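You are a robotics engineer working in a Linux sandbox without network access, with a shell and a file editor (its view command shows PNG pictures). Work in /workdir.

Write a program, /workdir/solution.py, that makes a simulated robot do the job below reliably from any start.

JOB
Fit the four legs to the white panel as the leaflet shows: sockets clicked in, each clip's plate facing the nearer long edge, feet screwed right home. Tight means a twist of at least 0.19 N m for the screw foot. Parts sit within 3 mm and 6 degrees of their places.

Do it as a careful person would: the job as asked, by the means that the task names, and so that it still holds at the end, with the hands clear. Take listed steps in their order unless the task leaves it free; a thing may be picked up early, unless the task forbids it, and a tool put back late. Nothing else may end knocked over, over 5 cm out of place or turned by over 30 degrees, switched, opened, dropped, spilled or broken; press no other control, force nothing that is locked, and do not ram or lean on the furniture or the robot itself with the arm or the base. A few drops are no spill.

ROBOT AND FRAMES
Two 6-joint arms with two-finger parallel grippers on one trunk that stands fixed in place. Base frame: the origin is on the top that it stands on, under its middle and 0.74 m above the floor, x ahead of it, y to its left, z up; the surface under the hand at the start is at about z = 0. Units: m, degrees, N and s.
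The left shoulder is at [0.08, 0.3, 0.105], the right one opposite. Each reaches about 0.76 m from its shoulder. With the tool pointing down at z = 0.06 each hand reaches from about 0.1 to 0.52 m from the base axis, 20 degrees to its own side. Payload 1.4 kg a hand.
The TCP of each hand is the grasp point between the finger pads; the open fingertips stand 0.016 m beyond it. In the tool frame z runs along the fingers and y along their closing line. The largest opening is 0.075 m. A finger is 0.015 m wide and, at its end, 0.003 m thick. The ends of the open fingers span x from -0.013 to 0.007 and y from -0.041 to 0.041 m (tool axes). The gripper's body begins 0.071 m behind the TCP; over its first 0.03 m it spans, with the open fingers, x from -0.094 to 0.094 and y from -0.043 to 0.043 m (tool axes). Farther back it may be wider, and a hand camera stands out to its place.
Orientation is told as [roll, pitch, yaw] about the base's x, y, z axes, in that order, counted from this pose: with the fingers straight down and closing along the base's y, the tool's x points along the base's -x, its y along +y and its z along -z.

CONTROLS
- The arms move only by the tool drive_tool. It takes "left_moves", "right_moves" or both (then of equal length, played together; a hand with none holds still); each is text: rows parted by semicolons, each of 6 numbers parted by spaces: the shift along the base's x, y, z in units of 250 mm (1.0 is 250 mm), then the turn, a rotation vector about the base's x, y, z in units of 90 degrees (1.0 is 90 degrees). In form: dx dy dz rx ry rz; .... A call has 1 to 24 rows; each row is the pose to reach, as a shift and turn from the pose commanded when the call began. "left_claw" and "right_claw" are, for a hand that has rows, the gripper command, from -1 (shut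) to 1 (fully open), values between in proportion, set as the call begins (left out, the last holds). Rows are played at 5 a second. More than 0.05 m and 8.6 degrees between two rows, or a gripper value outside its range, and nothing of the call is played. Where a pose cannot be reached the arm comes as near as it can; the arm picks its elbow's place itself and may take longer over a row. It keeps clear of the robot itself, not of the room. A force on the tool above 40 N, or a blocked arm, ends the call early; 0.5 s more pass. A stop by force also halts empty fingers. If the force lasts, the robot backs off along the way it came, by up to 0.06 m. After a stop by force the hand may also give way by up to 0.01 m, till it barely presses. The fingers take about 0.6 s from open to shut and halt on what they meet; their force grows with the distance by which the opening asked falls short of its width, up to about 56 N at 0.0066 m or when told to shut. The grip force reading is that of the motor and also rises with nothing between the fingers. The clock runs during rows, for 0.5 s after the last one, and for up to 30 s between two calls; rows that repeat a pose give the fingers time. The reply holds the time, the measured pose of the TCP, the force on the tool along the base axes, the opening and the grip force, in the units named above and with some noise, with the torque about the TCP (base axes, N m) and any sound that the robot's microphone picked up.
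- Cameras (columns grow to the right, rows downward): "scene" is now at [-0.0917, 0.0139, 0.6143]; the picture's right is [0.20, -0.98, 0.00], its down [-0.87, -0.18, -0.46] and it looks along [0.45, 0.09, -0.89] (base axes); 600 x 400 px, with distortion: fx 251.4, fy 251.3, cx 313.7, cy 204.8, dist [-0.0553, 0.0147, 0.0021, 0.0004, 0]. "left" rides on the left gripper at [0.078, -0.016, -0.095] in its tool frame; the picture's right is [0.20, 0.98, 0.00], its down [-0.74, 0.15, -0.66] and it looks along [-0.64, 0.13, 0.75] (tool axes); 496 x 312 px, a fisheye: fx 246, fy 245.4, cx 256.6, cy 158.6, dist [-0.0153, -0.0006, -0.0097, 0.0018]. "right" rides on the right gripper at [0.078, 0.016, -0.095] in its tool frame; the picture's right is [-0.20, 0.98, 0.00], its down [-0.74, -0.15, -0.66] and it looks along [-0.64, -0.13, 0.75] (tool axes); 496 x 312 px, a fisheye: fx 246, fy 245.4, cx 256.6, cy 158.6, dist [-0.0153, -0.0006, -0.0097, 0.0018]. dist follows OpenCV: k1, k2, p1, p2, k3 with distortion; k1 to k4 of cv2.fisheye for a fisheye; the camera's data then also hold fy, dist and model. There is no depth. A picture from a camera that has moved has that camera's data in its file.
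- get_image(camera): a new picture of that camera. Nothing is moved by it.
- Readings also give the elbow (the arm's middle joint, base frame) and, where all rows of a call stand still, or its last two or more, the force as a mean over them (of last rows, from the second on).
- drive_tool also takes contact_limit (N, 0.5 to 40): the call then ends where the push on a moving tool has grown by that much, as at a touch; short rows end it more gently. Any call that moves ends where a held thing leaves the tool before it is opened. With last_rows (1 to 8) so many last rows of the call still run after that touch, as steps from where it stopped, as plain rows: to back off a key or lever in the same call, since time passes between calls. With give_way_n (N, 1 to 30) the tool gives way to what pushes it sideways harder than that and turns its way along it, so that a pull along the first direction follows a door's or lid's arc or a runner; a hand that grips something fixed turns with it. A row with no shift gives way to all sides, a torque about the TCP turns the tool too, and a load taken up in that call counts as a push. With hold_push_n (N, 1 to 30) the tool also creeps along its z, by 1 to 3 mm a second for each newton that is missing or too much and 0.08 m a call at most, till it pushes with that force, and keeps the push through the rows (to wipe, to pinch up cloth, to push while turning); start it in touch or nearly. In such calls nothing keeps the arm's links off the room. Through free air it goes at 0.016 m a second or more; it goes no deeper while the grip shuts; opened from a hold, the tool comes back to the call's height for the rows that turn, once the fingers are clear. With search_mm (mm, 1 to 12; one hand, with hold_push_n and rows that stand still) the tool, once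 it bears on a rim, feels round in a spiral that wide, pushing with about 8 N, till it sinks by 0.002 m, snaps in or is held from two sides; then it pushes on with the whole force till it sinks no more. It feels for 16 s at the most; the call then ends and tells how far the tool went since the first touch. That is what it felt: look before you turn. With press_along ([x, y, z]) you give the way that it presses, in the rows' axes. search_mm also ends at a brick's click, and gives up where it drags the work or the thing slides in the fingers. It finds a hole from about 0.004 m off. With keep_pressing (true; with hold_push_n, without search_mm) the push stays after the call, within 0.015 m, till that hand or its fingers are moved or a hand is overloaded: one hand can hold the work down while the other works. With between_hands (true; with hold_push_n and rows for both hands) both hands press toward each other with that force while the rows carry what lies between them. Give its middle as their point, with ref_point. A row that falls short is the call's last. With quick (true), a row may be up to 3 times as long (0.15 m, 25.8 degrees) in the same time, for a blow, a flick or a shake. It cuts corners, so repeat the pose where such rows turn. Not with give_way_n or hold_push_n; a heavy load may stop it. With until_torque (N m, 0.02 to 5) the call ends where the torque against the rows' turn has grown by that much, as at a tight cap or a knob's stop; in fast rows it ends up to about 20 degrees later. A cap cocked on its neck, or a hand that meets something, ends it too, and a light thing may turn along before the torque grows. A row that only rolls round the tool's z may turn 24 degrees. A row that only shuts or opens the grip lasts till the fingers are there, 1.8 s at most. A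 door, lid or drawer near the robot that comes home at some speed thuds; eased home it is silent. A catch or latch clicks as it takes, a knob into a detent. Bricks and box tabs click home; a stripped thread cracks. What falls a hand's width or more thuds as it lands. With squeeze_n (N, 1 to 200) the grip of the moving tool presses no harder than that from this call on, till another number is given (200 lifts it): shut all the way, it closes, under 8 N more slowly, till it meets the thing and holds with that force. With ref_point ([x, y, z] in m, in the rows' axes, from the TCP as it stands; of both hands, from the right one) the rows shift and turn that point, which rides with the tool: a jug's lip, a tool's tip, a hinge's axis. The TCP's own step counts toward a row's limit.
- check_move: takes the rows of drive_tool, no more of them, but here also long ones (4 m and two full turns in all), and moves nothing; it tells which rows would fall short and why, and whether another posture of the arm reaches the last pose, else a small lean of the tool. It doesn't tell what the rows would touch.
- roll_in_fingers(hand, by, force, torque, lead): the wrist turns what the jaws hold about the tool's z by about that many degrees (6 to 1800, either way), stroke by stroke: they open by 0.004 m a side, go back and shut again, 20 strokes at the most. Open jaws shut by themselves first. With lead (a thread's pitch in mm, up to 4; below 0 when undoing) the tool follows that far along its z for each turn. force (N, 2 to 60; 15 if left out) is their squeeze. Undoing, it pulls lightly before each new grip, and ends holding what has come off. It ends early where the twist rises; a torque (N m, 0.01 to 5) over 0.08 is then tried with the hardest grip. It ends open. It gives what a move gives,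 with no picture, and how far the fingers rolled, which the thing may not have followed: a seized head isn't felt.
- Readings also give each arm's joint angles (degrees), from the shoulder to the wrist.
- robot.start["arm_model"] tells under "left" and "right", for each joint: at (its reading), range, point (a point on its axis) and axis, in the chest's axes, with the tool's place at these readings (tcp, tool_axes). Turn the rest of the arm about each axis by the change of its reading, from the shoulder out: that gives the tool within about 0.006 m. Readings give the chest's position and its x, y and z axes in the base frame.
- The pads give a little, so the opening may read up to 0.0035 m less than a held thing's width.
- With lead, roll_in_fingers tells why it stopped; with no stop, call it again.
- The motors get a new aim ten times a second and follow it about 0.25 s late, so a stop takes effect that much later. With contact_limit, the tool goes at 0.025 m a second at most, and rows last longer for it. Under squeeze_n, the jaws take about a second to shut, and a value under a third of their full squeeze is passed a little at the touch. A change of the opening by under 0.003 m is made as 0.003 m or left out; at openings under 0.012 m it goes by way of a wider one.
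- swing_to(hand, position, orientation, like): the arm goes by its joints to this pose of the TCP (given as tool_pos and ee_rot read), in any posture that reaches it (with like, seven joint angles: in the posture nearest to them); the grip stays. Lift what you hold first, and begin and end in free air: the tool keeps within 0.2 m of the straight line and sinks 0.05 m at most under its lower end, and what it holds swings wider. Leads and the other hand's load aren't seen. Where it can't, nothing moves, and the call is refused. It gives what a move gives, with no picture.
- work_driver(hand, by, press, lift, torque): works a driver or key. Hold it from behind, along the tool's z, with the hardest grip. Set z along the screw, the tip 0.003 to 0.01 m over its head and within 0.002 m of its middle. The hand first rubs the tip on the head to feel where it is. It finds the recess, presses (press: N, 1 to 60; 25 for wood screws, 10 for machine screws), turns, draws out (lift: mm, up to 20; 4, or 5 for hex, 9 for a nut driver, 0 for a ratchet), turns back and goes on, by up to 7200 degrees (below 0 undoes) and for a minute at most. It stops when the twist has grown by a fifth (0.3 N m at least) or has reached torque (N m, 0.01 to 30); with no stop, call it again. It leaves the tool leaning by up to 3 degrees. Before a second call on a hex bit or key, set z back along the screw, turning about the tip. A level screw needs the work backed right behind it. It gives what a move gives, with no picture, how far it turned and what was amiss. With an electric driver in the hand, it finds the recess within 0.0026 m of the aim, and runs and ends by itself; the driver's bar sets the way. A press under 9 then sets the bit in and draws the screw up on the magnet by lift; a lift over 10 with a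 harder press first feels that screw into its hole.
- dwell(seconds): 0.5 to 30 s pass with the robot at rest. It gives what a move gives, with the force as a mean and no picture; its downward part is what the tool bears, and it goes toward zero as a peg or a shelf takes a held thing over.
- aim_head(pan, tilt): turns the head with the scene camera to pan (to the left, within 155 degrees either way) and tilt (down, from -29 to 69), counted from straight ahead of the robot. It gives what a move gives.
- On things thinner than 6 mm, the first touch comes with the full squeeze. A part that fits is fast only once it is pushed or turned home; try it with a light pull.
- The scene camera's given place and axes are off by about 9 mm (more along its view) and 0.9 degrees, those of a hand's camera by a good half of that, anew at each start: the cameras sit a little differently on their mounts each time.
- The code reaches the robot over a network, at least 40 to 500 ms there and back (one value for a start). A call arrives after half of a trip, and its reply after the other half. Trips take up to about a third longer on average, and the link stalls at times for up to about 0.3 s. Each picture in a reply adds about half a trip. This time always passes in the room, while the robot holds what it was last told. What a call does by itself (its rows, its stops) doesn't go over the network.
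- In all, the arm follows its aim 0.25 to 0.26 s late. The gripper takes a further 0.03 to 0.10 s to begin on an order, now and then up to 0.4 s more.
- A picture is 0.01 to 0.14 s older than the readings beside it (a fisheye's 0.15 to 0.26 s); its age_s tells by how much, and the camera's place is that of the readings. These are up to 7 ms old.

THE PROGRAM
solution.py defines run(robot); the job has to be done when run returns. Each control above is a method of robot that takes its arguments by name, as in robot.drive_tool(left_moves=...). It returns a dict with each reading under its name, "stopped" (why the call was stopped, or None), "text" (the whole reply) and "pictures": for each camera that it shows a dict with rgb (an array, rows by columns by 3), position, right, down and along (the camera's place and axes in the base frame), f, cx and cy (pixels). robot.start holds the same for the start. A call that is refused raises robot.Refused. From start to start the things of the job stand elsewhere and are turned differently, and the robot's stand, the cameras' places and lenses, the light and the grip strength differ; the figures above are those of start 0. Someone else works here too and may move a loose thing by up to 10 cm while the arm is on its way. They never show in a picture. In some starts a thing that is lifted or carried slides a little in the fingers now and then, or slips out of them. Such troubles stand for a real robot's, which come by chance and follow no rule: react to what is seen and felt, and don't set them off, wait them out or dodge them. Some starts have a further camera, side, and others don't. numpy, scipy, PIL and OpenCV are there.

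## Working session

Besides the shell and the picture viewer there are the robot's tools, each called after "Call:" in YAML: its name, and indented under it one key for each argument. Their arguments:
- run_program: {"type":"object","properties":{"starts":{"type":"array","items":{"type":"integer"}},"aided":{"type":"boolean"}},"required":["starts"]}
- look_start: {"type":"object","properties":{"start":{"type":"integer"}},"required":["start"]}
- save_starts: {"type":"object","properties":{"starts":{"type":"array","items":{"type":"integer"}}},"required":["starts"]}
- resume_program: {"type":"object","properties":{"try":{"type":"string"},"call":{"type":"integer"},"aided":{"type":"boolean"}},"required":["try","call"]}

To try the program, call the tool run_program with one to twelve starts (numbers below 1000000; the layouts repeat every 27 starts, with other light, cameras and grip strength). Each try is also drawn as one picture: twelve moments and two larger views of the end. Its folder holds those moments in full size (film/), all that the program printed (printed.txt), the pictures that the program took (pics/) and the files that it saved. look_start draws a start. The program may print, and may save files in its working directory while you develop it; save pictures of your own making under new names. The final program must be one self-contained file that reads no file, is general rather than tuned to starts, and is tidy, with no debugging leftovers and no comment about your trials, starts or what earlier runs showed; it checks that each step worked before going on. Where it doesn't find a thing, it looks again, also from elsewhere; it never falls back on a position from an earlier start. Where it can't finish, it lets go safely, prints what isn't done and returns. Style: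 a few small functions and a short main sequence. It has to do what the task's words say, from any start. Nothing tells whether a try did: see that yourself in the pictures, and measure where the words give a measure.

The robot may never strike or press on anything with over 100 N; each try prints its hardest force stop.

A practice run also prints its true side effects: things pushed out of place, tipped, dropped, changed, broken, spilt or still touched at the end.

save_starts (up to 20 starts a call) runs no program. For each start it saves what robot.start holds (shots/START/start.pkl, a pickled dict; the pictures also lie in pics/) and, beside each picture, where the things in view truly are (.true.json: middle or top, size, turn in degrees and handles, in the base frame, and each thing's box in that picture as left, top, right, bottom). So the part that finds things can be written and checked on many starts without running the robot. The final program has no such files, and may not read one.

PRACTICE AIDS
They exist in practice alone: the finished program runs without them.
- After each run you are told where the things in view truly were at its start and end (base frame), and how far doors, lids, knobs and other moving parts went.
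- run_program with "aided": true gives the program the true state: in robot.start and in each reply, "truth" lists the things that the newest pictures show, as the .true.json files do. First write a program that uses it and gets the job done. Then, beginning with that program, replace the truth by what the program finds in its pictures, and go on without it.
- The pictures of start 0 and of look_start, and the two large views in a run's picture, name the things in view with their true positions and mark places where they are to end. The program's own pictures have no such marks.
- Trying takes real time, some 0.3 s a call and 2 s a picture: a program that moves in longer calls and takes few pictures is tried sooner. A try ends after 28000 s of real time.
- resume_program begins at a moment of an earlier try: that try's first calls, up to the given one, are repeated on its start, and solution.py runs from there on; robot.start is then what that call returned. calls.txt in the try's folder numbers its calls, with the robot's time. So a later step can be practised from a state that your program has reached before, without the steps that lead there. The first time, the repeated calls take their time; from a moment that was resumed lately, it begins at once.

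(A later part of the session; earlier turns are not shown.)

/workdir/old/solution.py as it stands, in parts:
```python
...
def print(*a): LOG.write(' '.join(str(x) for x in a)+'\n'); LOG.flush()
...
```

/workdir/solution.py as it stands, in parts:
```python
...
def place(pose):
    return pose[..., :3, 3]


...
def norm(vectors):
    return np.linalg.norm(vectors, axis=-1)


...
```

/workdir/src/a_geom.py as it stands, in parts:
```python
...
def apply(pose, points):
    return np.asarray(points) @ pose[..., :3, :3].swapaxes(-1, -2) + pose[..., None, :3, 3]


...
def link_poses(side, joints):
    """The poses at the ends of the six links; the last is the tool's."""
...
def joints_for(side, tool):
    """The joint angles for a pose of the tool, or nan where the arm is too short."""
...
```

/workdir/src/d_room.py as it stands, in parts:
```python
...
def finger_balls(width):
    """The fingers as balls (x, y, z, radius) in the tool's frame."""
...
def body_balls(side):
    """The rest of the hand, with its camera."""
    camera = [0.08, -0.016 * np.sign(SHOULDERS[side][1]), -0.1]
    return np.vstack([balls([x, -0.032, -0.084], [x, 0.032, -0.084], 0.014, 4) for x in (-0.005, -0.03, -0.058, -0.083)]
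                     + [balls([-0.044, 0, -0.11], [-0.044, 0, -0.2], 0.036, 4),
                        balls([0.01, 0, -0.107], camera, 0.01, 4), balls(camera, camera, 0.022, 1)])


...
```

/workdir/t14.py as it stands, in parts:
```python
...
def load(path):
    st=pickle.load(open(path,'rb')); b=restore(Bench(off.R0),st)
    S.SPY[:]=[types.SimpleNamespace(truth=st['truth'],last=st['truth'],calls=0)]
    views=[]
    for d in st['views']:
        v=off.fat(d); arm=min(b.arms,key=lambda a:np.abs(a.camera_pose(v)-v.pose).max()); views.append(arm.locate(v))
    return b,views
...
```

```bash
cd /workdir; cat src/h_survey.py src/i_bench.py src/j_plan.py src/k_carry.py src/l_fit.py src/z_debug.py
```

```text
# ---------------------------------------------------------------- surveying the table

TABLE = (MAP[..., 0] > -0.08) & (MAP[..., 0] < 0.56) & (MAP[..., 1] > -0.56) & (MAP[..., 1] < 0.86)


def colours(view, z):
    """Maps of the cells at height z that the view shows as wood, as black, as grey and as white."""
    rgb, seen = from_above(view, z)
    blue, red = (rgb[..., BLUE] + 4) / (rgb[..., RED] + 4), rgb[..., RED]
    blue = blue / np.percentile(blue[seen & TABLE], 25)
    red = red / np.median(red[seen & TABLE & (blue < 1.15)])
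    wood = blue < 1.25
    black = ~wood & (red < 0.5)
    grey = ~black & (blue > 1.55) & (red < 1.1)
    return np.float32([wood, black, grey, ~wood & ~black & ~grey]) * seen


def oblong(half, middle=(0, 0), yaw=0):
    """How far the cells of a filter lie outside an oblong."""
    cells = np.c_[lattice(*[np.arange(-65, 66) * CELL] * 2), np.zeros(131 ** 2)]
    return (abs(apply(turn(z=-yaw), cells)[:, :2] - middle) - half).max(1).reshape(131, 131)


def find_leaflet(views, panel):
    """The leaning leaflet as obstacles, found by its lower edge."""
    wood, *others = sum(colours(view, 0) for view in views)
    paper = (sum(others) - wood) / (sum(others) + wood + 1)
    paper[gaps(map_points(0.01), panel_blocks(panel)).reshape(paper.shape) < 0] = 0
    fits = []
    for yaw in range(-30, 31, 2):
        beyond = oblong((0.02, 0.21), (0.02, 0), yaw)
        inside, around = beyond < 0, (beyond > 0) & (oblong((0.03, 0.25), (0, 0), yaw) < 0)
        score = cv2.filter2D(paper, -1, inside / inside.sum() - around / around.sum(), borderType=cv2.BORDER_CONSTANT)
        score[MAP[..., 0] < panel[0, 3] + PANEL_HALF[0]] = 0
        fits.append((score.max(), yaw, *MAP.reshape(-1, 2)[score.argmax()]))
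    score, yaw, x, y = max(fits)
    DEBUG('leaflet', score, yaw, place(shift(x, y) @ turn(z=yaw) @ shift(0.0965)))
    if score < 0.5:
        raise Failed('the leaflet is not to be seen')
    return [block(*place(shift(x, y) @ turn(z=yaw) @ shift(0.15 + z / 2))[:2], z + 0.055, 0.155, 0.215, yaw=yaw)
            for z in np.arange(0, 0.25, 0.055)]


def panel_blocks(panel):
    yaw = yaw_of(panel)
    clamps = apply(panel, [[0, side * (PANEL_HALF[1] + 0.012), 0] for side in (-1, 1)])
    return [block(*place(panel), *PANEL_HALF, yaw=yaw)] + [block(x, y, 0.038, 0.017, 0.03, yaw=yaw) for x, y, _ in clamps]


def peaks(share, least, open_cells):
    """The places where a map has its highest values."""
    share = share * open_cells
    tops = (share == ndimage.maximum_filter(share, 13)) & (share > least)
    return MAP[tops][np.argsort(-share[tops])]


def best_views(views, point):
    """The three views that show most of a point's surroundings from nearest."""
    def worth(view):
        return view.shows(view.project(circle(0.025) + point)).mean() ** 2 / norm(place(view.pose) - point)

    return sorted(views, key=worth)[-3:]


def loose_parts(views, fixed):
    """The parts that the views show clear of the fixed things."""
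    open_cells = TABLE & (gaps(map_points(0.01), fixed + STANDS).reshape(TABLE.shape) > 0.008)
    wood, black, grey, white = sum(colours(view, 0.035) for view in views)
    sites = [(spot, ['tube', 'socket', 'foot']) for spot in
             peaks(cv2.GaussianBlur(black / (black + 2 * wood + white + 0.5), (0, 0), 2), 0.3, open_cells)]
    sites += [(spot, ['clip']) for spot in
              peaks(cv2.GaussianBlur(grey / (grey + black + wood + white + 0.5), (0, 0), 4), 0.1, open_cells)]
    fits, found = [], []
    for spot, kinds in sites:
        near = best_views(views, [*spot, 0.03])
        fits += [(*find_part(near, kind, [*spot, RESTING[kind]], 0.02 if kind == 'clip' else 0.012), kind) for kind in kinds]
    for pose, score, kind in sorted(fits, key=lambda fit: -fit[1]):
        part = Part(kind, pose)
        if score > 0.4 and all(norm((part.middle - other.middle)[:2]) > 0.035 for other in found):
            DEBUG('site', kind, score, TRUE(part))
            found.append(part)
    return found

# ---------------------------------------------------------------- what is known of the table

UNSEEN = [block(0.3, 0.1, 0.1, 1, 1), block(0.8, 0.1, 0.28, 0.33, 0.45)]  # room for things not yet looked at
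NEAR_LOOK, FAR_LOOK, PARKED = np.array([[0, -20, 100, 84, 0, 90], [0, 0, 85, 70, 0, -90], [50, -20, 100, 80, 0, 0]])
SWEEPS = {'left': (range(-85, 141, 25), range(100, -51, -25)), 'right': (range(-70, 81, 25), range(50, -51, -25))}


def mirrored(arm, joints):
    """A posture of the left arm, for either arm."""
    return joints * [arm.sign, 1, 1, 1, arm.sign, arm.sign]


class Bench:
    """The arms and the things around them. While one arm works, the other is parked."""

    def __init__(self, robot):
        self.robot = robot
        self.arms = [Arm(robot, side) for side in SHOULDERS]
        self.panel, self.fixed, self.loose, self.legs = None, UNSEEN, [], [{} for _ in HOLES]

    def hole(self, leg):
        """The pose of a leg's hole, with x toward the nearer long edge."""
        return self.panel @ shift(*HOLES[leg]) @ turn(z=180 * (HOLES[leg, 0] < 0))

    def blocks(self, arm, but=None):
        parts = self.loose + [part for leg in self.legs for part in leg.values()]
        other_arm = block(0.1, -0.38 * arm.sign, 0.6, 0.05, 0.1, 0.08)
        return self.fixed + [other_arm] + [each for part in parts if part is not but for each in part.blocks()]

    def travel(self, arm, goal):
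        load = None if arm.held is None else arm.held.balls()
        if not arm.follow(plan_way(arm, goal, self.blocks(arm) + [RACKS], load)):
            raise Failed('the %s arm was stopped on its way' % arm.side)
        DEBUG('      trail', arm.side, (arm.aim - arm.joints).round(1), arm.joints.round())

    def park(self, but=None):
        for arm in self.arms:
            if arm is not but and abs(arm.aim - mirrored(arm, PARKED)).max() > 1:
                self.travel(arm, mirrored(arm, PARKED))

    def views_from(self, arm, postures):
        self.park(but=arm)
        arm.grip(OPEN)
        views = []
        for joints in postures:
            self.travel(arm, joints)
            views.append(arm.look())
        return views

    def calibrate(self):
        """Finds the panel and calibrates both arms on it."""
        for arm in self.arms:
            arm.follow([arm.joints + [0, -15, 15, -10, 0, 0]])
        self.park()
        looks = (find_panel(head_view(self.robot, *aim)) for aim in ((15, 58), (0, 50), (35, 62)))
        rough = next((pose for pose in looks if pose is not None), None)
        if rough is None:
            raise Failed('the panel is not to be seen')
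        self.panel = calibrate({arm: self.views_from(arm, calibration_postures(arm, rough, self.blocks(arm), arm.look()))
                                for arm in self.arms}, rough)

    def survey(self):
        """Looks over the whole table for the loose parts."""
        views = []
        for arm in self.arms:
            postures = np.array([mirrored(arm, look + [swing, 0, 0, 0, 0, 0])
                                 for look, swings in zip((NEAR_LOOK, FAR_LOOK), SWEEPS[arm.side]) for swing in swings])
            views += self.views_from(arm, postures[clearance(arm, postures, self.blocks(arm)) > 0.02])
        SURVEYED(self, views)
        if self.fixed is UNSEEN:
            self.fixed = panel_blocks(self.panel) + find_leaflet(views, self.panel)
        self.loose = loose_parts(views, self.fixed)
        DEBUG('survey', *['%s %s' % (part.kind, TRUE(part)) for part in self.loose], sep='\n   ')


# ---------------------------------------------------------------- choosing what to move

KINDS = ('socket', 'tube', 'clip', 'foot')
SEAT = {'socket': -0.0125, 'tube': 0.005, 'clip': 0.0275, 'foot': 0.0865}  # a part's lower end over the panel
ENTRY = {'socket': 0.0125, 'tube': 0.0225, 'clip': 0.0725, 'foot': 0.0135}  # how far it slides to get there
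OVER = 0.035
PUSH = 35
BETWEEN_ARMS = lattice([0.11, 0.13], np.arange(-0.14, 0.15, 0.02), [0])


def seat_risks(bench, arm, kind, leg):
    seat = bench.hole(leg) @ shift(z=SEAT[kind])
    return grasp_risks(arm, kind, seat, bench.blocks(arm), ENTRY[kind] + OVER, 0, PUSH * (kind == 'socket'))


def free_spots(bench, kind):
    """Poses on the table where a part can be set down to be grasped anew."""
    room = gaps(BETWEEN_ARMS + [0, 0, 0.2], [[x, y, 1, *rest] for x, y, _, *rest in bench.blocks(bench.arms[0])])
    spots = []
    for spot in BETWEEN_ARMS[np.argsort(abs(BETWEEN_ARMS[:, 1]) / 10 - room.clip(None, 0.07))][:(room > 0.04).sum()]:
        if all(norm(spot - other) > 0.05 for other in spots):
            spots.append(spot)
    return [shift(*spot) @ turn(z=yaw) for spot in spots[:3] for yaw in (range(0, 360, 30) if kind == 'clip' else [0])]


def next_move(bench, kind, leg):
    """The safest way to get a part to a leg: the arm, the part, the risks of putting it down, and a spot if it
    has to be set down on the way."""
    parts = [part for part in bench.loose if part.kind == kind]
    picks = {(arm, part): grasp_risks(arm, kind, part.pose, bench.blocks(arm, part)) for arm in bench.arms for part in parts}
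    seats = {arm: seat_risks(bench, arm, kind, leg) for arm in bench.arms}
    moves = [(paired(kind, pick, seats[arm]).min(), arm, part, seats[arm], None) for (arm, part), pick in picks.items()]
    if all(move[0] > 5 for move in moves):
        for spot in free_spots(bench, kind):
            there = {arm: grasp_risks(arm, kind, spot, bench.blocks(arm)) for arm in bench.arms}
            onward = 3 + min(paired(kind, there[arm], seats[arm]).min() for arm in bench.arms)
            moves += [(paired(kind, pick, there[arm]).min() + onward, arm, part, there[arm], spot)
                      for (arm, part), pick in picks.items()]
    risk, *move = min(moves, key=lambda move: move[0], default=[np.inf])
    if risk == np.inf:
        raise Failed('no %s can be got to its place' % kind)
    DEBUG('move', kind, 'leg', leg, 'risk', risk, move[0].side, move[1].middle, 'direct' if move[3] is None else place(move[3]))
    return move


# ---------------------------------------------------------------- picking up and putting down

def best_grasp(bench, arm, part, put, stay):
    """The tool's pose for a grasp that also suits putting the part down; stay favours the hand's present turn."""
    tools = (part.pose @ grasps(part.kind)).reshape(-1, 4, 4)
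    risk = paired(part.kind, grasp_risks(arm, part.kind, part.pose, bench.blocks(arm, part)), put).ravel()
    risk += stay * norm(turn_between(arm.tool, tools))
    if risk.min() == np.inf:
        raise Failed('a %s cannot be grasped' % part.kind)
    DEBUG('  grasp lean', LEANS[risk.argmin() // len(SPINS)], 'risk', risk.min())
    return tools[risk.argmin()]


def pick(bench, arm, part, put):
    """Nears a part in stages, finding it anew at each, and lifts it."""
    kind, views = part.kind, []
    bench.park(but=arm)
    arm.grip(opening(kind))
    tool = best_grasp(bench, arm, part, put, 0)
    for back in 0.07, 0.05, 0.03:
        bench.travel(arm, arm.readings_for(backed(tool, back)))
        views.append(arm.look())
        pose, score = find_part(views, kind, part.middle, 0.005 if views[1:] else 0.02)
        DEBUG('  look', score, TRUE(Part(kind, pose), True))
        if score < 0.3:
            KEEP('lost', views, part)
            raise Failed('a %s is no longer where it was' % kind)
        part.pose = pose
        tool = best_grasp(bench, arm, part, put, 0.05 * len(views))
    KEEP('pick', views, part)
    if not (arm.slide_to(backed(tool, 0.03)) and arm.slide_to(tool)):
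        raise Failed('the fingers met something at a %s' % kind)
    arm.settle(tool, 0.001)
    arm.grip(0, 25 if kind == 'clip' else 200)
    DEBUG('  shut', MM(place(arm.tool) - place(tool)), MM(arm.width))
    if abs(arm.width - GRIP_WIDTH[kind]) > 0.004:
        raise Failed('the fingers missed a %s' % kind)
    bench.loose.remove(part)
    arm.held = Part(kind, inv(arm.tool) @ part.pose)
    arm.held.pose[1, 3] -= arm.held.middle[1]
    arm.slide_to(shift(z=LIFT) @ arm.tool)
    look_at_load(arm)


def look_at_load(arm):
    """Finds how the held part sits in the fingers; gives the view with that part ruled out."""
    kind, view = arm.held.kind, arm.look()
    view.over_wood = False
    pose, score = refine([view], kind, view.tool @ arm.held.pose, [0.0015] * 3 + [2, 2, 2 * (kind == 'clip')])
    DEBUG('  load', score, MM(place(inv(view.tool) @ pose) - place(arm.held.pose)), turn_between(arm.held.pose, inv(view.tool) @ pose).round(1), MM(arm.width), TRUE(Part(kind, pose), True))
    KEEP('load', [view], Part(kind, view.tool @ arm.held.pose))
    if abs(arm.width - GRIP_WIDTH[kind]) > 0.004:
        raise Failed('a %s slipped from the fingers' % kind)
    arm.held.pose = inv(view.tool) @ pose
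    Part(kind, pose).hide_in(view)
    return view


def carry_over(bench, arm, target, height, push=0):
    """Carries the held part to a height over a pose; gives that pose, spun as suits the arm best."""
    kind = arm.held.kind
    poses = target @ turn(z=SPINS[:1] if kind == 'clip' else SPINS)
    tools = poses @ inv(arm.held.pose)
    risk = risks(arm, [tools, shift(z=height) @ tools], bench.blocks(arm), opening(kind), push)
    DEBUG('  carry risk', risk.min())
    goal = arm.readings_for(shift(z=height) @ tools[risk.argmin()])
    if joint_room(goal) < 0 or risk.min() == np.inf and kind != 'clip':
        raise Failed('a %s cannot be put down as it is held' % kind)
    bench.travel(arm, goal)
    return poses[risk.argmin()]


def let_go(arm, lift):
    """Opens the fingers and lifts the hand; gives the part as it was left."""
    arm.push(0)
    part = Part(arm.held.kind, arm.tool @ arm.held.pose)
    arm.grip(opening(part.kind))
    arm.held, tool = None, arm.tool
    arm.slide_to(shift(z=0.012) @ tool, 0.005)
    arm.slide_to(shift(z=lift) @ tool, 0.02)
    return part


def set_down(bench, arm, spot):
    spot = carry_over(bench, arm, spot, LIFT)
    look_at_load(arm)
    tool = spot @ inv(arm.held.pose)
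    if arm.slide_to(shift(z=0.008) @ tool):
        arm.slide_to(shift(z=-0.004) @ tool, 0.003)
    DEBUG('  down', MM(place(arm.tool) - place(tool)), arm.force)
    bench.loose.append(let_go(arm, LIFT))


# ---------------------------------------------------------------- fitting a part

UNDER = {'tube': 'socket', 'clip': 'tube', 'foot': 'tube'}
CAPTURE = {'socket': 0.0012, 'tube': 0.0013, 'clip': 0.0007, 'foot': 0.0016}  # how far off a part still goes in
CLIP_LEAD = 5  # screwing the foot home turns the clip back by about so many degrees


def find_fitted(view, parts, kind, freedom):
    """Refines the pose of one of a leg's parts, with those that hide it ruled out."""
    free, view.over_wood = view.free.copy(), False
    for other in parts.values():
        if other.kind != kind and (other.kind, kind) not in (('socket', 'clip'), ('tube', 'foot')):
            other.hide_in(view, 0.025 * (kind == 'clip' and other.kind == 'tube'))
    fit = refine([view], kind, parts[kind].pose, freedom)
    view.free = free
    return fit


def mouth_shift(bench, view, kind, leg):
    """How far from its expected place the view shows what the part goes into."""
    if kind == 'socket':
        expected, mouth = bench.panel, HOLES[leg]
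        pose, score = refine([view], 'panel', expected, [0.002] * 3 + [0.4] * 3)
    else:
        expected, mouth = bench.hole(leg) @ shift(z=SEAT[UNDER[kind]]), [0, 0, HEIGHT[UNDER[kind]]]
        pose, score = find_fitted(view, bench.legs[leg], UNDER[kind], [0.0015] * 3 + [0.5, 0.5, 0])
        DEBUG('  under', TRUE(Part(UNDER[kind], pose), True))
    DEBUG('  mouth', score, MM((apply(pose, [mouth]) - apply(expected, [mouth]))[0]))
    return (apply(pose, [mouth]) - apply(expected, [mouth]))[0] * (score > 0.25)


def click_in(arm, tool):
    """Presses the socket down harder and harder; tells whether it clicked home."""
    clicked = False
    for force in 10, 18, 24, 30, PUSH, PUSH + 3:
        clicked = 'snap' in arm.push(force)
        DEBUG('    push', force, MM(place(arm.tool) - place(tool)), arm.force)
        if clicked or force > 10 and place(arm.tool)[2] - place(tool)[2] > 0.0105:
            break
    arm.push(force / 2)
    arm.push(3)
    DEBUG('    eased', MM(place(arm.tool) - place(tool)), arm.force)
    return clicked


def goes_in(arm, tool):
    """Lowers the held part past the mouth; tells whether it went in."""
    kind = arm.held.kind
    if kind == 'socket':
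        arm.slide_to(shift(z=ENTRY[kind] - 0.005) @ tool, 0.003)
        return click_in(arm, tool)
    return arm.slide_to(shift(z=ENTRY[kind] - 0.01) @ tool, 0.003)


def feel_in(arm, tool):
    """Where the part lands on the rim, it is lifted and tried at the spot that is then the likeliest."""
    kind, end = arm.held.kind, place(tool @ arm.held.pose)
    spots = lattice(*[np.linspace(-0.006, 0.006, 41)] * 2, [0])
    odds = (1 + (norm(spots) / 0.002) ** 2) ** -2
    for _ in range(30):
        aim = shift(*spots[ndimage.gaussian_filter(odds.reshape(41, 41), 2.5).argmax()]) @ tool
        arm.slide_to(shift(z=ENTRY[kind] + 0.005) @ aim, 0.008)
        arm.settle(shift(z=ENTRY[kind] + 0.005) @ aim, 0.0006, 3)
        went = goes_in(arm, aim)
        landed = place(arm.tool @ arm.held.pose) - end
        DEBUG('   hop', MM(place(aim) - place(tool))[:2], went, MM(landed - [0, 0, ENTRY[kind]]), arm.force)
        if went:
            return shift(*landed[:2]) @ tool
        if abs(arm.width - GRIP_WIDTH[kind]) > 0.004:
            break
        odds *= 1 - 0.9 * np.exp(-(norm((spots - landed)[:, :2]) / CAPTURE[kind]) ** 4)
        arm.push(0)
    raise Failed('a %s does not go into its place' % kind)


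def fit(bench, arm, leg):
    """Puts the held part onto a leg, and checks that it stays there."""
    kind = arm.held.kind
    seat = bench.hole(leg) @ shift(z=SEAT[kind]) @ turn(z=CLIP_LEAD)
    seat = carry_over(bench, arm, seat, ENTRY[kind] + OVER, PUSH * (kind == 'socket'))
    arm.slide_to(shift(z=ENTRY[kind] + 0.02) @ seat @ inv(arm.held.pose))
    view = look_at_load(arm)
    tool = feel_in(arm, shift(*mouth_shift(bench, view, kind, leg)) @ seat @ inv(arm.held.pose))
    if kind != 'socket':
        arm.slide_to(shift(z=0.003) @ tool, 0.008)
        arm.slide_to(shift(z=-0.003) @ tool, 0.003)
    DEBUG('  seated', MM(place(arm.tool) - place(tool)), arm.force)
    if place(arm.tool)[2] - place(tool)[2] > 0.005:
        raise Failed('a %s sticks on the way to its place' % kind)
    let_go(arm, ENTRY[kind] + OVER)
    parts = bench.legs[leg]
    parts[kind] = Part(kind, seat)
    view = arm.look()
    pose, score = find_fitted(view, parts, kind, [0.0015] * 3 + [1, 1, 5 * (kind == 'clip')])
    DEBUG('  fitted', score, MM(place(pose) - place(seat)), turn_between(seat, pose).round(1), TRUE(Part(kind, pose), True))
    KEEP('fitted%d' % leg, [view], parts[kind])


def add_part(bench, kind, leg):
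    """Gets a part to a leg, by way of a spot between the arms where one grasp will not do."""
    for _ in range(3):
        arm, part, put, spot = next_move(bench, kind, leg)
        pick(bench, arm, part, put)
        if spot is None:
            return fit(bench, arm, leg)
        set_down(bench, arm, spot)
    raise Failed('no %s can be got to its place' % kind)


import pickle, time
np.set_printoptions(precision=4, suppress=True, linewidth=200)
_LOG = []; SPY = []
KIND = {'leg socket': 'socket', 'leg tube': 'tube', 'plinth clip': 'clip', 'screw foot': 'foot'}
def DEBUG(*a, sep=' '):
    if not _LOG: _LOG.append(open('log.txt', 'w'))
    _LOG[0].write(('%d ' % SPY[0].calls if SPY else '') + sep.join(('%.4g' % x if isinstance(x, (float, np.floating)) else str(x)) for x in a) + '\n'); _LOG[0].flush()
def DUMP(name, thing):
    pickle.dump(thing, open(name + '.pkl', 'wb'))
def slim(v): return dict(v.__dict__, rgb=None, free=None)
class Spy:
    """counts calls and keeps the newest truth"""
    def __init__(s, robot): s.r = robot; s.start = robot.start; s.Refused = robot.Refused; s.truth = []; s.last = []; s.calls = 0; s.pics = 0; s.note(robot.start); SPY[:] = [s]
    def note(s, r):
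        for t in r.get('truth') or []:
            s.truth = [u for u in s.truth if not (u['name'] == t['name'] and norm(np.subtract(u['centre'], t['centre'])) < 0.03)] + [t]
        s.last = r.get('truth') or s.last
    def __getattr__(s, k):
        def f(**a):
            s.calls += 1; r = getattr(s.r, k)(**a); s.note(r)
            heard = [l for l in r['text'].split('\n') if l.startswith('heard')]
            if r['stopped'] or heard: DEBUG('!!', k, r['stopped'] or '', *heard)
            return r
        return f
def MM(x): return np.round(np.asarray(x) * 1000, 1)
def TRUE(part, newest=False):
    c = place(part.pose @ shift(0.0065 * (part.kind == 'clip'), 0, HEIGHT[part.kind] / 2)); tilt = np.degrees(np.arccos(min(1, part.pose[2, 2])))
    out = '%s tilt %.0f' % (c.round(3), tilt) + (' yaw %.1f' % yaw_of(part.pose) if part.kind == 'clip' else '')
    ts = [t for t in (SPY[0].last if newest else SPY[0].truth) if t['name'] in KIND and (not newest or KIND[t['name']] == part.kind)] if SPY else []
    if not ts: return out
    t = min(ts, key=lambda t: norm(t['centre'] - c) + 0.03 * (KIND[t['name']] != part.kind))
    return out + ' | %s off %s tilt %d yaw %d' % (KIND[t['name']] if KIND[t['name']] != part.kind else 'ok', MM(c - t['centre']).round().astype(int), t['tilt'], (t['yaw'] + (90 if part.kind == 'clip' else 180)) % 360 - 180 + (0 if part.kind != 'clip' else 0) if part.kind != 'clip' else (t['yaw'] + 90) % 360 - 180)
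def state_of(bench):
    return dict({k: v for k, v in bench.__dict__.items() if k not in ('robot', 'arms', 'loose', 'legs')}, loose=[(p.kind, p.pose) for p in bench.loose], legs=[{k: p.pose for k, p in leg.items()} for leg in bench.legs],
                arms=[{k: v for k, v in a.__dict__.items() if k not in ('robot', 'reply', 'held')} for a in bench.arms], calls=SPY[0].calls if SPY else 0)
def SURVEYED(bench, views): DUMP('survey_%d' % SPY[0].calls, dict(state_of(bench), views=[slim(v) for v in views], truth=SPY[0].truth))
def CHECK(bench):
    bench.arms[0].drive([bench.arms[0].aim]); DEBUG('CHECKPOINT'); DUMP('state_%d' % SPY[0].calls, state_of(bench))
SHOTS = []
def KEEP(tag, views, part):
    SHOTS.append(dict(tag=tag, call=SPY[0].calls, views=[slim(v) for v in views], kind=part.kind, pose=part.pose, truth=SPY[0].last)); DUMP('shot_%d_%s' % (SPY[0].calls, tag), SHOTS.pop())
def restore(bench, st):
    bench.__dict__.update({k: v for k, v in st.items() if k not in ('arms', 'loose', 'legs', 'calls', 'views', 'truth')})
    bench.loose = [Part(*p) for p in st['loose']]; bench.legs = [{k: Part(k, p) for k, p in leg.items()} for leg in st['legs']]
    for a, d in zip(bench.arms, st['arms']): a.__dict__.update(d)
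    if SPY: SPY[0].calls = st['calls']
    return bench
```

```bash
cd /workdir; cat x13.py; echo ------; cat x16.py; echo ------; cat t19.py; echo -----; cat off.py; echo ----; cat mk.sh; cat ed.py; cat tools.py
```

```text
def run(robot):
    import glob, os
    here = os.getcwd().split('_start')[-1]
    bench = restore(Bench(Spy(robot)), pickle.load(open(glob.glob('/workdir/runs/024_start%s/state_*.pkl' % here)[0], 'rb')))
    bench.loose = pickle.load(open('/workdir/loose_%s.pkl' % here, 'rb')); bench.loose = [Part(*p) for p in bench.loose]
    for kind in KINDS:
        for leg in range(4):
            add_part(bench, kind, leg)
            if kind == 'foot': return
        CHECK(bench)
------
def run(robot):
    import os, re
    n = int(os.getcwd().split('_start')[-1]); arm = Arm(Spy(robot), 'left'); rng = np.random.default_rng(n); S = []
    Q = np.array([0, -5, 100, 70, 0, 0.]); arm.follow([Q]); arm.grip(0.075 if n % 2 else 0.04); start = tool_at('left', Q)
    while len(S) < 700:
        R = turn(x=rng.uniform(-30, 30)) @ turn(y=-rng.uniform(-25, 45)) @ turn(z=rng.uniform(-112, 112)) @ FINGERS_DOWN; z = rng.uniform(-0.03, 0.2)
        if len(S) % 4:
            F = shift(0.06, 0.3, z) @ turn(z=rng.uniform(-45, 135)); A, B = F @ shift(0.3) @ R, F @ shift(0.06) @ R
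        else:
            y = rng.uniform(-0.15, 0.15); b = np.degrees(np.arctan2(y - 0.3, 0.06)); A, B = shift(0.25, y, z) @ turn(z=b) @ R, shift(0.0, y, z) @ turn(z=b) @ R
        mid = A.copy(); mid[:3, 3] = (place(A) + place(B)) / 2
        q = joints_for('left', np.array([A, mid]))
        if joint_room(q).min() < 2: continue
        poses = np.vstack([tool_at('left', np.linspace(Q, q[0], 7)[1:]), [B]])
        rows = np.hstack([(place(poses) - place(start)) / 0.25, turn_between(start, poses) / 90])
        S.append((A, B, robot.check_move(left_moves='; '.join(' '.join('%.5f' % v for v in row) for row in rows))['text']))
    DUMP('selfs', S)
------
import pickle,off,numpy as np,collections,re
from solution import *
from scipy.optimize import minimize
D=pickle.load(open('runs/029_start12/selfs.pkl','rb')); arm=off.arm_of('left')
D=[(q,t) for q,t in D if 'joint' not in t]
Q=np.array([q for q,t in D]); bad=np.array(['no clear' in t for q,t in D]); short=np.array(['short' in t for q,t in D])
# points on the boundary: where the row stopped
start=tool_at('left',np.array([-33,5,100,55,5,5.])); B=[]
for q,t in D:
    m=re.search(r'short by ([\d.]+) m and ([\d.]+) deg',t)
    if m:
        P=tool_at('left',q); way=place(P)-place(start); f=1-float(m[1])/norm(way); g=1-float(m[2])/norm(turn_between(start,P))
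        T=turn(*g*turn_between(start,P))@start; T[:3,3]=place(start)+f*way
        if abs(f-g)<0.1: B.append(joints_for('left',T))
B=np.array(B); print(len(B))
sh=np.vstack([finger_balls(0.075),body_balls('left')])
for q in B[np.argsort(B[:,5])][::3]:
    L=arm.links(q); P=apply(L[-1],sh[:,:3]); r=norm((P-SHOULDERS['left'])[:,:2])-sh[:,3]; k=r.argmin()
    U=apply(L[1],np.linspace([0,0,-0.264],[0,0,0],12)); u=(norm(P[:,None]-U)-sh[:,3:]); i,j=np.unravel_index(u.argmin(),u.shape)
    print(q.round().astype(int),'axis %.0f'%(1000*r[k]),(1000*sh[k,:3]).astype(int),'z %.0f'%(1000*P[k,2]),'upper %.0f'%(u.min()*1000),j,'tcp',(1000*(place(L[-1])-SHOULDERS['left']*[1,1,0])).astype(int))
-----
import solution as S, numpy as np, pickle, tools, cv2
from solution import *
S.DEBUG=print
def fat(d):
    v=View(d['lens'],d['pose']); v.__dict__.update({k:x for k,x in d.items() if k not in('rgb','free')}); return v
class R0:
    start=tools.load(0)
def arm_of(side): return Arm(R0,side)
def data(run):
    D=pickle.load(open(f'runs/{run}/data.pkl','rb')); A={}
    for h,c in D['cal'].items():
        a=A[h]=arm_of(h); a.offsets,a.sag,a.base,a.mount=c
    D['arms']=A
    for k in('close','survey'):
        D[k]=[A[d['who']].locate(fat(d)) if d['who'] in A else fat(d) for d in D[k]]
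    return D
def crop(v,c,r=55,s=2,im=None):
    u=v.project([c])[0]; im=v.lens['rgb'] if im is None else im
    M=np.array([[s,0,s*(r-u[0])],[0,s,s*(r-u[1])]]); return cv2.warpAffine(im,M,(2*r*s,2*r*s),flags=cv2.INTER_CUBIC), (lambda uv: uv*s+M[:,2])
def gam(im,g=0.55): return np.uint8(255*(im/255.)**g)
def tilt_of(P): return np.degrees(np.arccos(np.clip(P[2,2],-1,1)))
def centre_of(kind,P): return apply(P,[[0.0065*(kind=='clip'),0,HEIGHT[kind]/2]])[0]
def drawfit(v,kind,P,r=55,s=2):
    im,f=crop(v,centre_of(kind,P),r,s); im=gam(im,0.7)
    pts=outline_in(v,kind,P)[0]
    for u in f(v.project(apply(P,pts))): cv2.circle(im,tuple(np.int32(u.round())),1,(255,0,0),-1)
    return im
def groups(D):
    G={}
    for v in D['close']: G.setdefault(tuple(v.truth['centre']),[]).append(v)
    return [(KIND[g[0].truth['name']],g[0].truth,g) for g in G.values()]
----
#!/bin/bash
cd /workdir; cat src/[a-y]_*.py src/z_debug.py "$@" > solution.py; python -c "import solution"
def rep(f,a,b):
    f=f if '.' in f else __import__('glob').glob(f'/workdir/src/{f}_*.py')[0]
    s=open(f).read(); assert s.count(a)==1,(f,a,s.count(a)); open(f,'w').write(s.replace(a,b))
import pickle, cv2, numpy as np, json
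def load(n): return pickle.load(open(f'/workdir/shots/{n}/start.pkl','rb'))
def save(name,rgb,s=1):
    if s!=1: rgb=cv2.resize(rgb,None,fx=s,fy=s,interpolation=cv2.INTER_CUBIC)
    cv2.imwrite(f'/workdir/v/{name}.png',cv2.cvtColor(rgb,cv2.COLOR_RGB2BGR))
def rd(p): return cv2.cvtColor(cv2.imread(p),cv2.COLOR_BGR2RGB)
def grid(ims,n):
    h=max(i.shape[0] for i in ims); w=max(i.shape[1] for i in ims)
    rows=(len(ims)+n-1)//n
    out=np.zeros((rows*h,n*w,3),np.uint8)
    for k,i in enumerate(ims):
        if i.ndim==2: i=np.dstack([i]*3)
        out[k//n*h:k//n*h+i.shape[0],k%n*w:k%n*w+i.shape[1]]=i
    return out
def truth(n):
    out={}
    for c in ('scene','left','right'):
        for t in json.load(open(f'/workdir/shots/{n}/pics/000_{c}.true.json'))['things']:
            out[(t['name'],tuple(t['centre']))]=t
    return list(out.values())
def lpic(path):
    p=json.load(open(path+'.json')); p={k:(np.array(v) if isinstance(v,list) else v) for k,v in p.items()}; p['rgb']=rd(path+'.png'); return p
```

```bash
cd /workdir; cat x9a.py; echo ------; cat x9.py; echo ------; cat x10.py; echo -----; cat t15.py; echo; cat x12.py; cat mock.py
```

```text
class Screw:
    def __init__(s, robot, arm, hole, lean=20):
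        s.robot, s.arm, s.hole = robot, arm, hole
        s.base = hole @ shift(z=0.005); s.give = np.zeros(6)
        d = place(hole) - SHOULDERS['left']; s.mid = np.degrees(np.arctan2(d[1], d[0])) - np.degrees(np.arctan2(hole[1, 0], hole[0, 0]))
        s.G = shift(z=0.073) @ grasps('foot')[list(LEANS).index(lean), 0] ; s.dz = -0.002
    def T(s, a, tilt=0, way=0):
        edge = s.base @ turn(z=way) @ shift(x=0.016)
        return edge @ turn(y=tilt) @ inv(edge) @ s.base @ turn(z=s.mid + a) @ shift(z=s.dz) @ s.G
    def aims(s, a, F, tilt=0, way=0, side=0, M=0):
        T = s.T(np.array(a, float), tilt, way); q = s.arm.readings_for(T); R = (s.base @ turn(z=way))[:3, :3]
        cap = place(T @ inv(s.G) @ shift(z=0.104))
        return q + s.give + s.arm.lead(q, cap, R @ [side, 0, -F], R @ [0, M, 0])
    def report(s, tag=''):
        snap(s.arm, tag); f, t, k, c = [true_of(s.robot, k, place(s.hole) + [0, 0, 0.06]) for k in ('foot', 'tube', 'socket', 'clip')]
        DEBUG('   ', tag, 'foot', f, 'tube', t, 'socket', k, 'clip', c, 'rel', (f[2] - t[2]) % 360)
    def state(s):
        a = s.arm; r = a.reply; cap = place(a.tool @ inv(s.G) @ shift(z=0.104))
        return np.r_[r['left_torque'] + np.cross(place(a.tool) - cap, a.force), a.force].round(2)
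------
def run(robot):
    robot, left, right, panel, st = resume(robot, '019_start12/state_clip'); arm = left; truth = st['truth']
    hole = panel @ shift(*HOLES[1]); socket = hole @ shift(z=-0.0125); tube = socket @ shift(z=0.0175)
    try:
        t = nearest(truth, 'foot', [0.142, 0.07])
        B = true_blocks(truth, t)[1:] + [block(0.34, 0.25, 0.02, 0.12, 0.15)] + Part('socket', socket).blocks() + Part('tube', tube).blocks(); truth.remove(t)
        held, lean = xpick(arm, 'foot', np.array(t['centre']), B, 20)
        target = tube @ shift(z=0.095 - 0.024)
        tool = xhover(arm, 'foot', held, target, B, 0.045)
        for h in 36, 30, 26, 23, 20, 17, 14, 11, 8, 5, 2:
            arm.step_to(shift(z=h / 1000) @ tool); note(arm, 'down %d' % h, tool)
            if arm.force[2] > 4: break
        S = Screw(robot, arm, hole); S.report('in')
        checkpoint(robot, 'in', left, right, panel)
        arm.step_to(arm.tool); arm.grip(0.068)
        arm.follow(arm.line_to(S.T(0))); at = 0
        for stroke in range(12):
            arm.follow(arm.readings_for(S.T(np.linspace(at, 55, 12)))); arm.settle(S.T(55), 0.001, 2); arm.grip(0)
            arm.follow(S.aims([55], 18), step=0.015); out = []
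            for a, b in (55, 0), (0, -30), (-30, -55):
                arm.follow(S.aims(np.linspace(a, b, 8)[1:], 18)); out.append(S.state())
            DEBUG(stroke, np.array(out)[:, 2], out[-1], (place(arm.tool) - place(S.T(-55))) * 1000)
            arm.follow(S.aims([-55], 2), step=0.015); at = -55
            arm.grip(0.068); S.report('s%d' % stroke)
        arm.follow(arm.readings_for(S.T(np.linspace(at, 30, 12)))); arm.settle(S.T(30), 0.001, 2)
        checkpoint(robot, 'down', left, right, panel)
    finally: DUMP('shots', SHOTS)
------
def wedge(S, F, tilt, way, side, M, span=30, n=6):
    arm = S.arm
    S.give = np.zeros(6); arm.grip(0)
    arm.follow(S.aims([span], min(F, 28)), step=0.015)
    S.give = arm.joints - arm.readings_for(S.T(span))
    arm.follow(S.aims([span], F, tilt, way, side, M), step=0.005); out = [S.state()]
    ends = np.linspace(span, -span, n + 1)
    for a, b in zip(ends, ends[1:]):
        if not arm.follow(S.aims(np.linspace(a, b, 3)[1:], F, tilt, way, side, M)): DEBUG(arm.reply['stopped'])
        out.append(S.state())
    out = np.array(out); DEBUG('LOAD', F, tilt, way, side, M, 'Mz', out[:, 2], 'mean', out[1:].mean(0).round(3), 'Fmax', norm(out[:, 3:]).max())
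    S.report('turned')
    arm.follow(S.aims([-span], min(F, 33)), step=0.01); S.give *= 0; DEBUG('heard', arm.reply['text'].count('heard'))
    arm.follow(S.aims([-span], 2), step=0.015); arm.grip(0.068)
    arm.follow(arm.readings_for(S.T(np.linspace(-span, span, 12)))); arm.settle(S.T(span), 0.001, 2)
def run(robot):
    robot, left, right, panel, st = resume(robot, '020_start12/state_down'); arm = left
    hole = panel @ shift(*HOLES[1]); S = Screw(robot, arm, hole)
    try:
        for d in -1, 1:
            out = []
            for a in np.arange(20, -31, -10) * -d: arm.follow(arm.readings_for(S.T(np.array([a])))); out.append(S.state()[2])
            DEBUG('free', d, np.array(out), np.mean(out))
        arm.settle(S.T(30), 0.001, 2)
        for args in (36, 6, 180, 3, 0.4), (36, 7, 180, 3, 0.5), (36, 8, 180, 3, 0.6), (36, 8, 180, 0, 0.9), (36, 9, 180, 4, 0.8): wedge(S, *args)
        S.report('end')
    finally: DUMP('shots', SHOTS)
-----
import solution as S, tools, off, numpy as np, sys, time, pickle, os
from solution import *
def layout(n):
    st=tools.load(n); b=Bench(off.R0); T=tools.truth(n)
    p=st['pictures']['scene']; b.panel=find_panel(View(p,given_pose(p)))
    if b.panel is None: return None
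    b.panel=shift(0.335 if b.panel[0,3]>0.315 else 0.285,np.round(b.panel[1,3]/0.05)*0.05,0.018)
    b.fixed=panel_blocks(b.panel); rng=np.random.default_rng(n)
    for t in T:
        if t['name']=='leaflet':
            yaw=t['yaw']+90; F=shift(*t['centre'][:2])@turn(z=yaw)@shift(-0.0965)
            b.fixed+=[block(*place(F@shift(0.15+z/2))[:2],z+0.055,0.155,0.215,yaw=yaw) for z in np.arange(0,0.25,0.055)]
        elif t['name'] in KIND:
            k=KIND[t['name']]; a=rng.uniform(0,2*np.pi)
            b.loose.append(Part(k,shift(*t['centre'])@turn(t['tilt']*np.cos(a),t['tilt']*np.sin(a))@turn(z=t['yaw']-90)@shift(-0.0065*(k=='clip'),0,-HEIGHT[k]/2)))
    return b
if __name__=='__main__':
  for n in map(int,sys.argv[1:]):
    b=layout(n)
    if b is None: print(n,'no panel'); continue
    t=time.time(); out=[]; log=[]; S.DEBUG=lambda *a,**k: log.append(a)
    for kind in KINDS:
        out.append('|')
        for leg in range(4):
            if not any(p.kind==kind for p in b.loose): b.legs[leg][kind]=Part(kind,b.hole(leg)@shift(z=SEAT[kind])); out.append('-'); continue
            for k in range(3):
                try: arm,part,put,spot=next_move(b,kind,leg)
                except Failed as e: out.append('FAIL'); b.legs[leg][kind]=Part(kind,b.hole(leg)@shift(z=SEAT[kind])); break
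                out.append('%s%s%.0f'%(arm.side[0],'' if spot is None else '>',log[-1][5]))
                if spot is None: b.loose.remove(part); b.legs[leg][kind]=Part(kind,b.hole(leg)@shift(z=SEAT[kind])); break
                part.pose=spot
    print(n,place(b.panel)[:2].round(2),' '.join(out),'%.0fs'%(time.time()-t),flush=True)

def run(robot):
    bench = Bench(Spy(robot)); bench.calibrate(); bench.survey(); CHECK(bench)
"""kinematic stand-in for the robot: catches crashes and tests planning"""
import numpy as np, tools, copy
from scipy.spatial.transform import Rotation as Rot
class Mock:
    class Refused(Exception): pass
    def __init__(s,S,n):
        s.S=S; s.start=tools.load(n); s.T={}; s.w={}; s.on={}; s.calls=0; s.rows=0
        for h in ('left','right'):
            T=S.shift(*s.start[h+'_tool_pos']); T[:3,:3]=Rot.from_euler('xyz',s.start[h+'_ee_rot'],degrees=True).as_matrix(); s.T[h]=T@S.FINGERS_DOWN; s.w[h]=0.075
            s.on[h]=S.inv(s.T[h])@S.given_pose(s.start['pictures'][h])
        s.start['truth']=tools.truth(n)
    def reply(s):
        r=dict(s.start,pictures={},stopped=None); s.calls+=1
        for h,T in s.T.items():
            r[h+'_tool_pos']=T[:3,3].copy(); r[h+'_ee_rot']=Rot.from_matrix((T@s.S.FINGERS_DOWN)[:3,:3]).as_euler('xyz',degrees=True); r[h+'_grip_width']=s.w[h]
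        return r
    def drive_tool(s,**a):
        for h in s.T:
            if h+'_moves' in a:
                rows=np.array([[float(x) for x in r.split()] for r in a[h+'_moves'].split(';')]); assert len(rows)<=24 and np.isfinite(rows).all(); s.rows+=len(rows)
                d=np.diff(np.vstack([np.zeros(6),rows]),axis=0); assert s.S.norm(d[:,:3]).max()*0.25<0.05
                Rs=Rot.from_rotvec(np.vstack([np.zeros(3),rows[:,3:]*90]),degrees=True); assert np.degrees((Rs[1:]*Rs[:-1].inv()).magnitude()).max()<8.6
                p=s.T[h][:3,3]+rows[-1,:3]*0.25; s.T[h]=s.S.turn(*rows[-1,3:]*90)@s.T[h]; s.T[h][:3,3]=p
                if h+'_claw' in a: s.w[h]=(a[h+'_claw']+1)*0.0375
        return s.reply()
    def __getattr__(s,k): return lambda **a:s.reply()
    def get_image(s,camera):
        p=dict(s.start['pictures'][camera])
        if camera!='scene': C=s.T[camera]@s.on[camera]; p.update(position=C[:3,3],right=C[:3,0],down=C[:3,1],along=C[:3,2])
        return dict(pictures={camera:p},truth=s.start['truth'],text='',stopped=None)
```

View /workdir/start0/pics/000_scene.png

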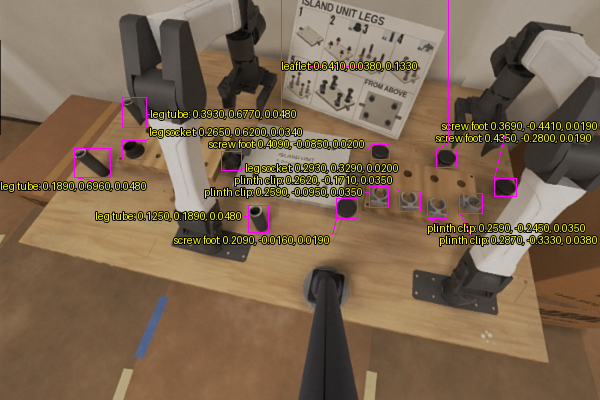

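```bash
cd /workdir; cat > t20.py <<'E'
import pickle,off,numpy as np,collections,re
from solution import *
def data():
    out=[]
    for run,w in ('030_start12',0.04),('030_start17',0.075):
        D=pickle.load(open(f'runs/{run}/selfs.pkl','rb'))
        for i,(A,B,t) in enumerate(D):
            m=re.search(r"row 7: the arm would meet the robot's body; short by ([\d.]+) m",t)
            rows=re.findall(r'row (\d+)',t)
            if m and rows[0]=='7':
                T=B.copy(); d=place(A)-place(B); T[:3,3]+=d/norm(d)*float(m[1])
                out.append((w,i%4==0,T,A,B,t))
    return out
if __name__=='__main__':
    D=data(); print(len(D), sum(d[1] for d in D))
    for d in D[:5]: print(d[-1][:400])
    C=collections.Counter()
    for run in '030_start12','030_start17':
        for A,B,t in pickle.load(open(f'runs/{run}/selfs.pkl','rb')): C[re.sub(r'[\d.]+','N',t)[:200]]+=1
    for k,v in C.most_common(14): print(v,repr(k))
E
python t20.py
```

```text
1040 250
left hand would fall short: row 7 (row 7: the arm would meet the robot's body; short by 0.126 m and 0.0 degrees; no clear posture reaches the last pose from here)
left hand would fall short: row 7 (row 7: the arm would meet the robot's body; short by 0.067 m and 0.0 degrees; no clear posture reaches the last pose from here)
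left hand would fall short: row 7 (row 7: the arm would meet the robot's body; short by 0.067 m and 0.0 degrees; no clear posture reaches the last pose from here)
left hand would fall short: row 7 (row 7: the arm would meet the robot's body; short by 0.076 m and 0.0 degrees; no clear posture reaches the last pose from here)
left hand would fall short: row 7 (row 7: the arm would meet the robot's body; short by 0.07 m and 0.0 degrees; no clear posture reaches the last pose from here)
886 "left hand would fall short: row N (row N: the arm would meet the robot's body; short by N m and N degrees; no clear posture reaches the last pose from here)"
157 'left hand would fall short: row N (row N: joint N at its end (N is at the shoulder); short by N m and N degrees; no clear posture reaches the last pose from here)'
74 'every row is in reach'
34 "left hand would fall short: row N (row N: the arm would meet the robot's body; short by N m and N degrees; no clear posture reaches the last pose from here; it does with the tool turned by [-N, N, -N]"
32 'left hand would fall short: row N (row N: joint N at its end (N is at the shoulder); short by N m and N degrees; no clear posture reaches the last pose from here; it does with the tool turned by [N, -'
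32 "left hand would fall short: row N (row N: the arm would meet the robot's body; short by N m and N degrees; no clear posture reaches the last pose from here; it does with the tool turned by [N, N, -N] "
31 'left hand would fall short: row N, N (row N: joint N at its end (N is at the shoulder); short by N m and N degrees; no clear posture reaches the last pose from here)'
27 'left hand would fall short: row N (row N: joint N at its end (N is at the shoulder); short by N m and N degrees; no clear posture reaches the last pose from here; it does with the tool turned by [-N, '
25 "left hand would fall short: row N (row N: the arm would meet the robot's body; short by N m and N degrees; no clear posture reaches the last pose from here; it does with the tool turned by [-N, N, N] "
18 "left hand would fall short: row N (row N: the arm would meet the robot's body; short by N m and N degrees; another posture of the arm reaches the last pose)"
18 "left hand would fall short: row N (row N: the arm would meet the robot's body; short by N m and N degrees; no clear posture reaches the last pose from here; it does with the tool turned by [N, N, N] d"
15 'left hand would fall short: row N (row N: joint N at its end (N is at the shoulder); short by N m and N degrees; no clear posture reaches the last pose from here; it does with the tool turned by [N, N'
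10 "left hand would fall short: row N (row N: the arm would meet the robot's body; short by N m and N degrees; no clear posture reaches the last pose from here; it does with the tool turned by [-N, -N, N]"
7 "left hand would fall short: row N (row N: the arm would meet the robot's body; short by N m and N degrees; no clear posture reaches the last pose from here; it does with the tool turned by [-N, -N, -N"
```

```bash
cd /workdir; cat > t21.py <<'E'
from t20 import *
from scipy.optimize import least_squares
D=data(); pole=np.array([d[1] for d in D]); T=np.array([d[2] for d in D]); W=np.array([d[0] for d in D])
Q=joints_for('left',T); ok=np.isfinite(Q).all(1); L=link_poses('left',Q)
sh=lambda w: np.vstack([finger_balls(w),body_balls('left')])
# own balls against own shoulder axis / pole
for name,sel,c in ('own',~pole,[0.06,0.3]),('pole',pole,[0,0]):
  for w in 0.04,0.075:
    s=sel&ok&(W==w); S_=sh(w); P=apply(T[s],S_[:,:3]); r=norm(P[...,:2]-c)-S_[:,3]; k=r.argmin(1); m=r.min(1); z=P[np.arange(len(k)),k,2]
    print(name,w,s.sum(),np.percentile(m*1000,[0,5,25,50,75,95,100]).round())
    for lo in np.arange(-0.05,0.35,0.05):
        t=(z>lo)&(z<lo+0.05)
        if t.sum()>3: print('   z',round(lo,2),t.sum(),np.percentile(m[t]*1000,[0,25,50,75,100]).round())
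E
python t21.py
```

```text
own 0.04 373 [-31.   5.  39.  57.  68. 100. 116.]
   z -0.05 8 [ 38.  49.  60.  78. 107.]
   z 0.0 33 [ 40.  63.  83. 100. 113.]
   z 0.05 78 [ 47.  60.  68.  90. 116.]
   z 0.1 100 [ 35.  56.  62.  67. 102.]
   z 0.15 70 [-7. 31. 42. 53. 88.]
   z 0.2 50 [-16.  16.  33.  43.  83.]
   z 0.25 26 [-31.   3.  23.  39.  59.]
   z 0.3 8 [-28.  -2.   5.  13.  16.]
own 0.075 417 [-18.   7.  44.  59.  67.  99. 116.]
   z -0.05 10 [ 40.  43.  68.  95. 100.]
   z 0.0 52 [ 22.  50.  66.  95. 115.]
   z 0.05 83 [ 51.  61.  67.  80. 116.]
   z 0.1 95 [ 39.  56.  62.  66. 102.]
   z 0.15 87 [  4.  35.  47.  59. 105.]
   z 0.2 49 [-1. 16. 46. 62. 93.]
   z 0.25 19 [-15.  17.  39.  52.  66.]
   z 0.3 22 [-18.  -3.   9.  19.  46.]
pole 0.04 117 [-35. -13.   4.  26.  51. 148. 201.]
   z 0.0 6 [ 50.  53.  58.  60. 201.]
   z 0.05 27 [ 19.  33.  37.  63. 181.]
   z 0.1 31 [ -3.  14.  27.  50. 172.]
   z 0.15 20 [-14.  -2.   7.  30. 198.]
   z 0.2 19 [-27.  -7.   1.  25.  86.]
   z 0.25 11 [-35.  -9.  -5.   8. 115.]
pole 0.075 133 [-32. -16.   4.  21.  41.  61. 129.]
   z 0.0 11 [ 46.  54.  54.  56. 106.]
   z 0.05 31 [17. 33. 35. 42. 78.]
   z 0.1 28 [  1.  12.  19.  40. 129.]
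   z 0.15 31 [-19.   1.   9.  22. 126.]
   z 0.2 10 [-8.  1. 19. 25. 32.]
   z 0.25 18 [-29. -11.  -1.   9.  44.]
   z 0.3 4 [-32. -30. -16.  -1.   5.]
```

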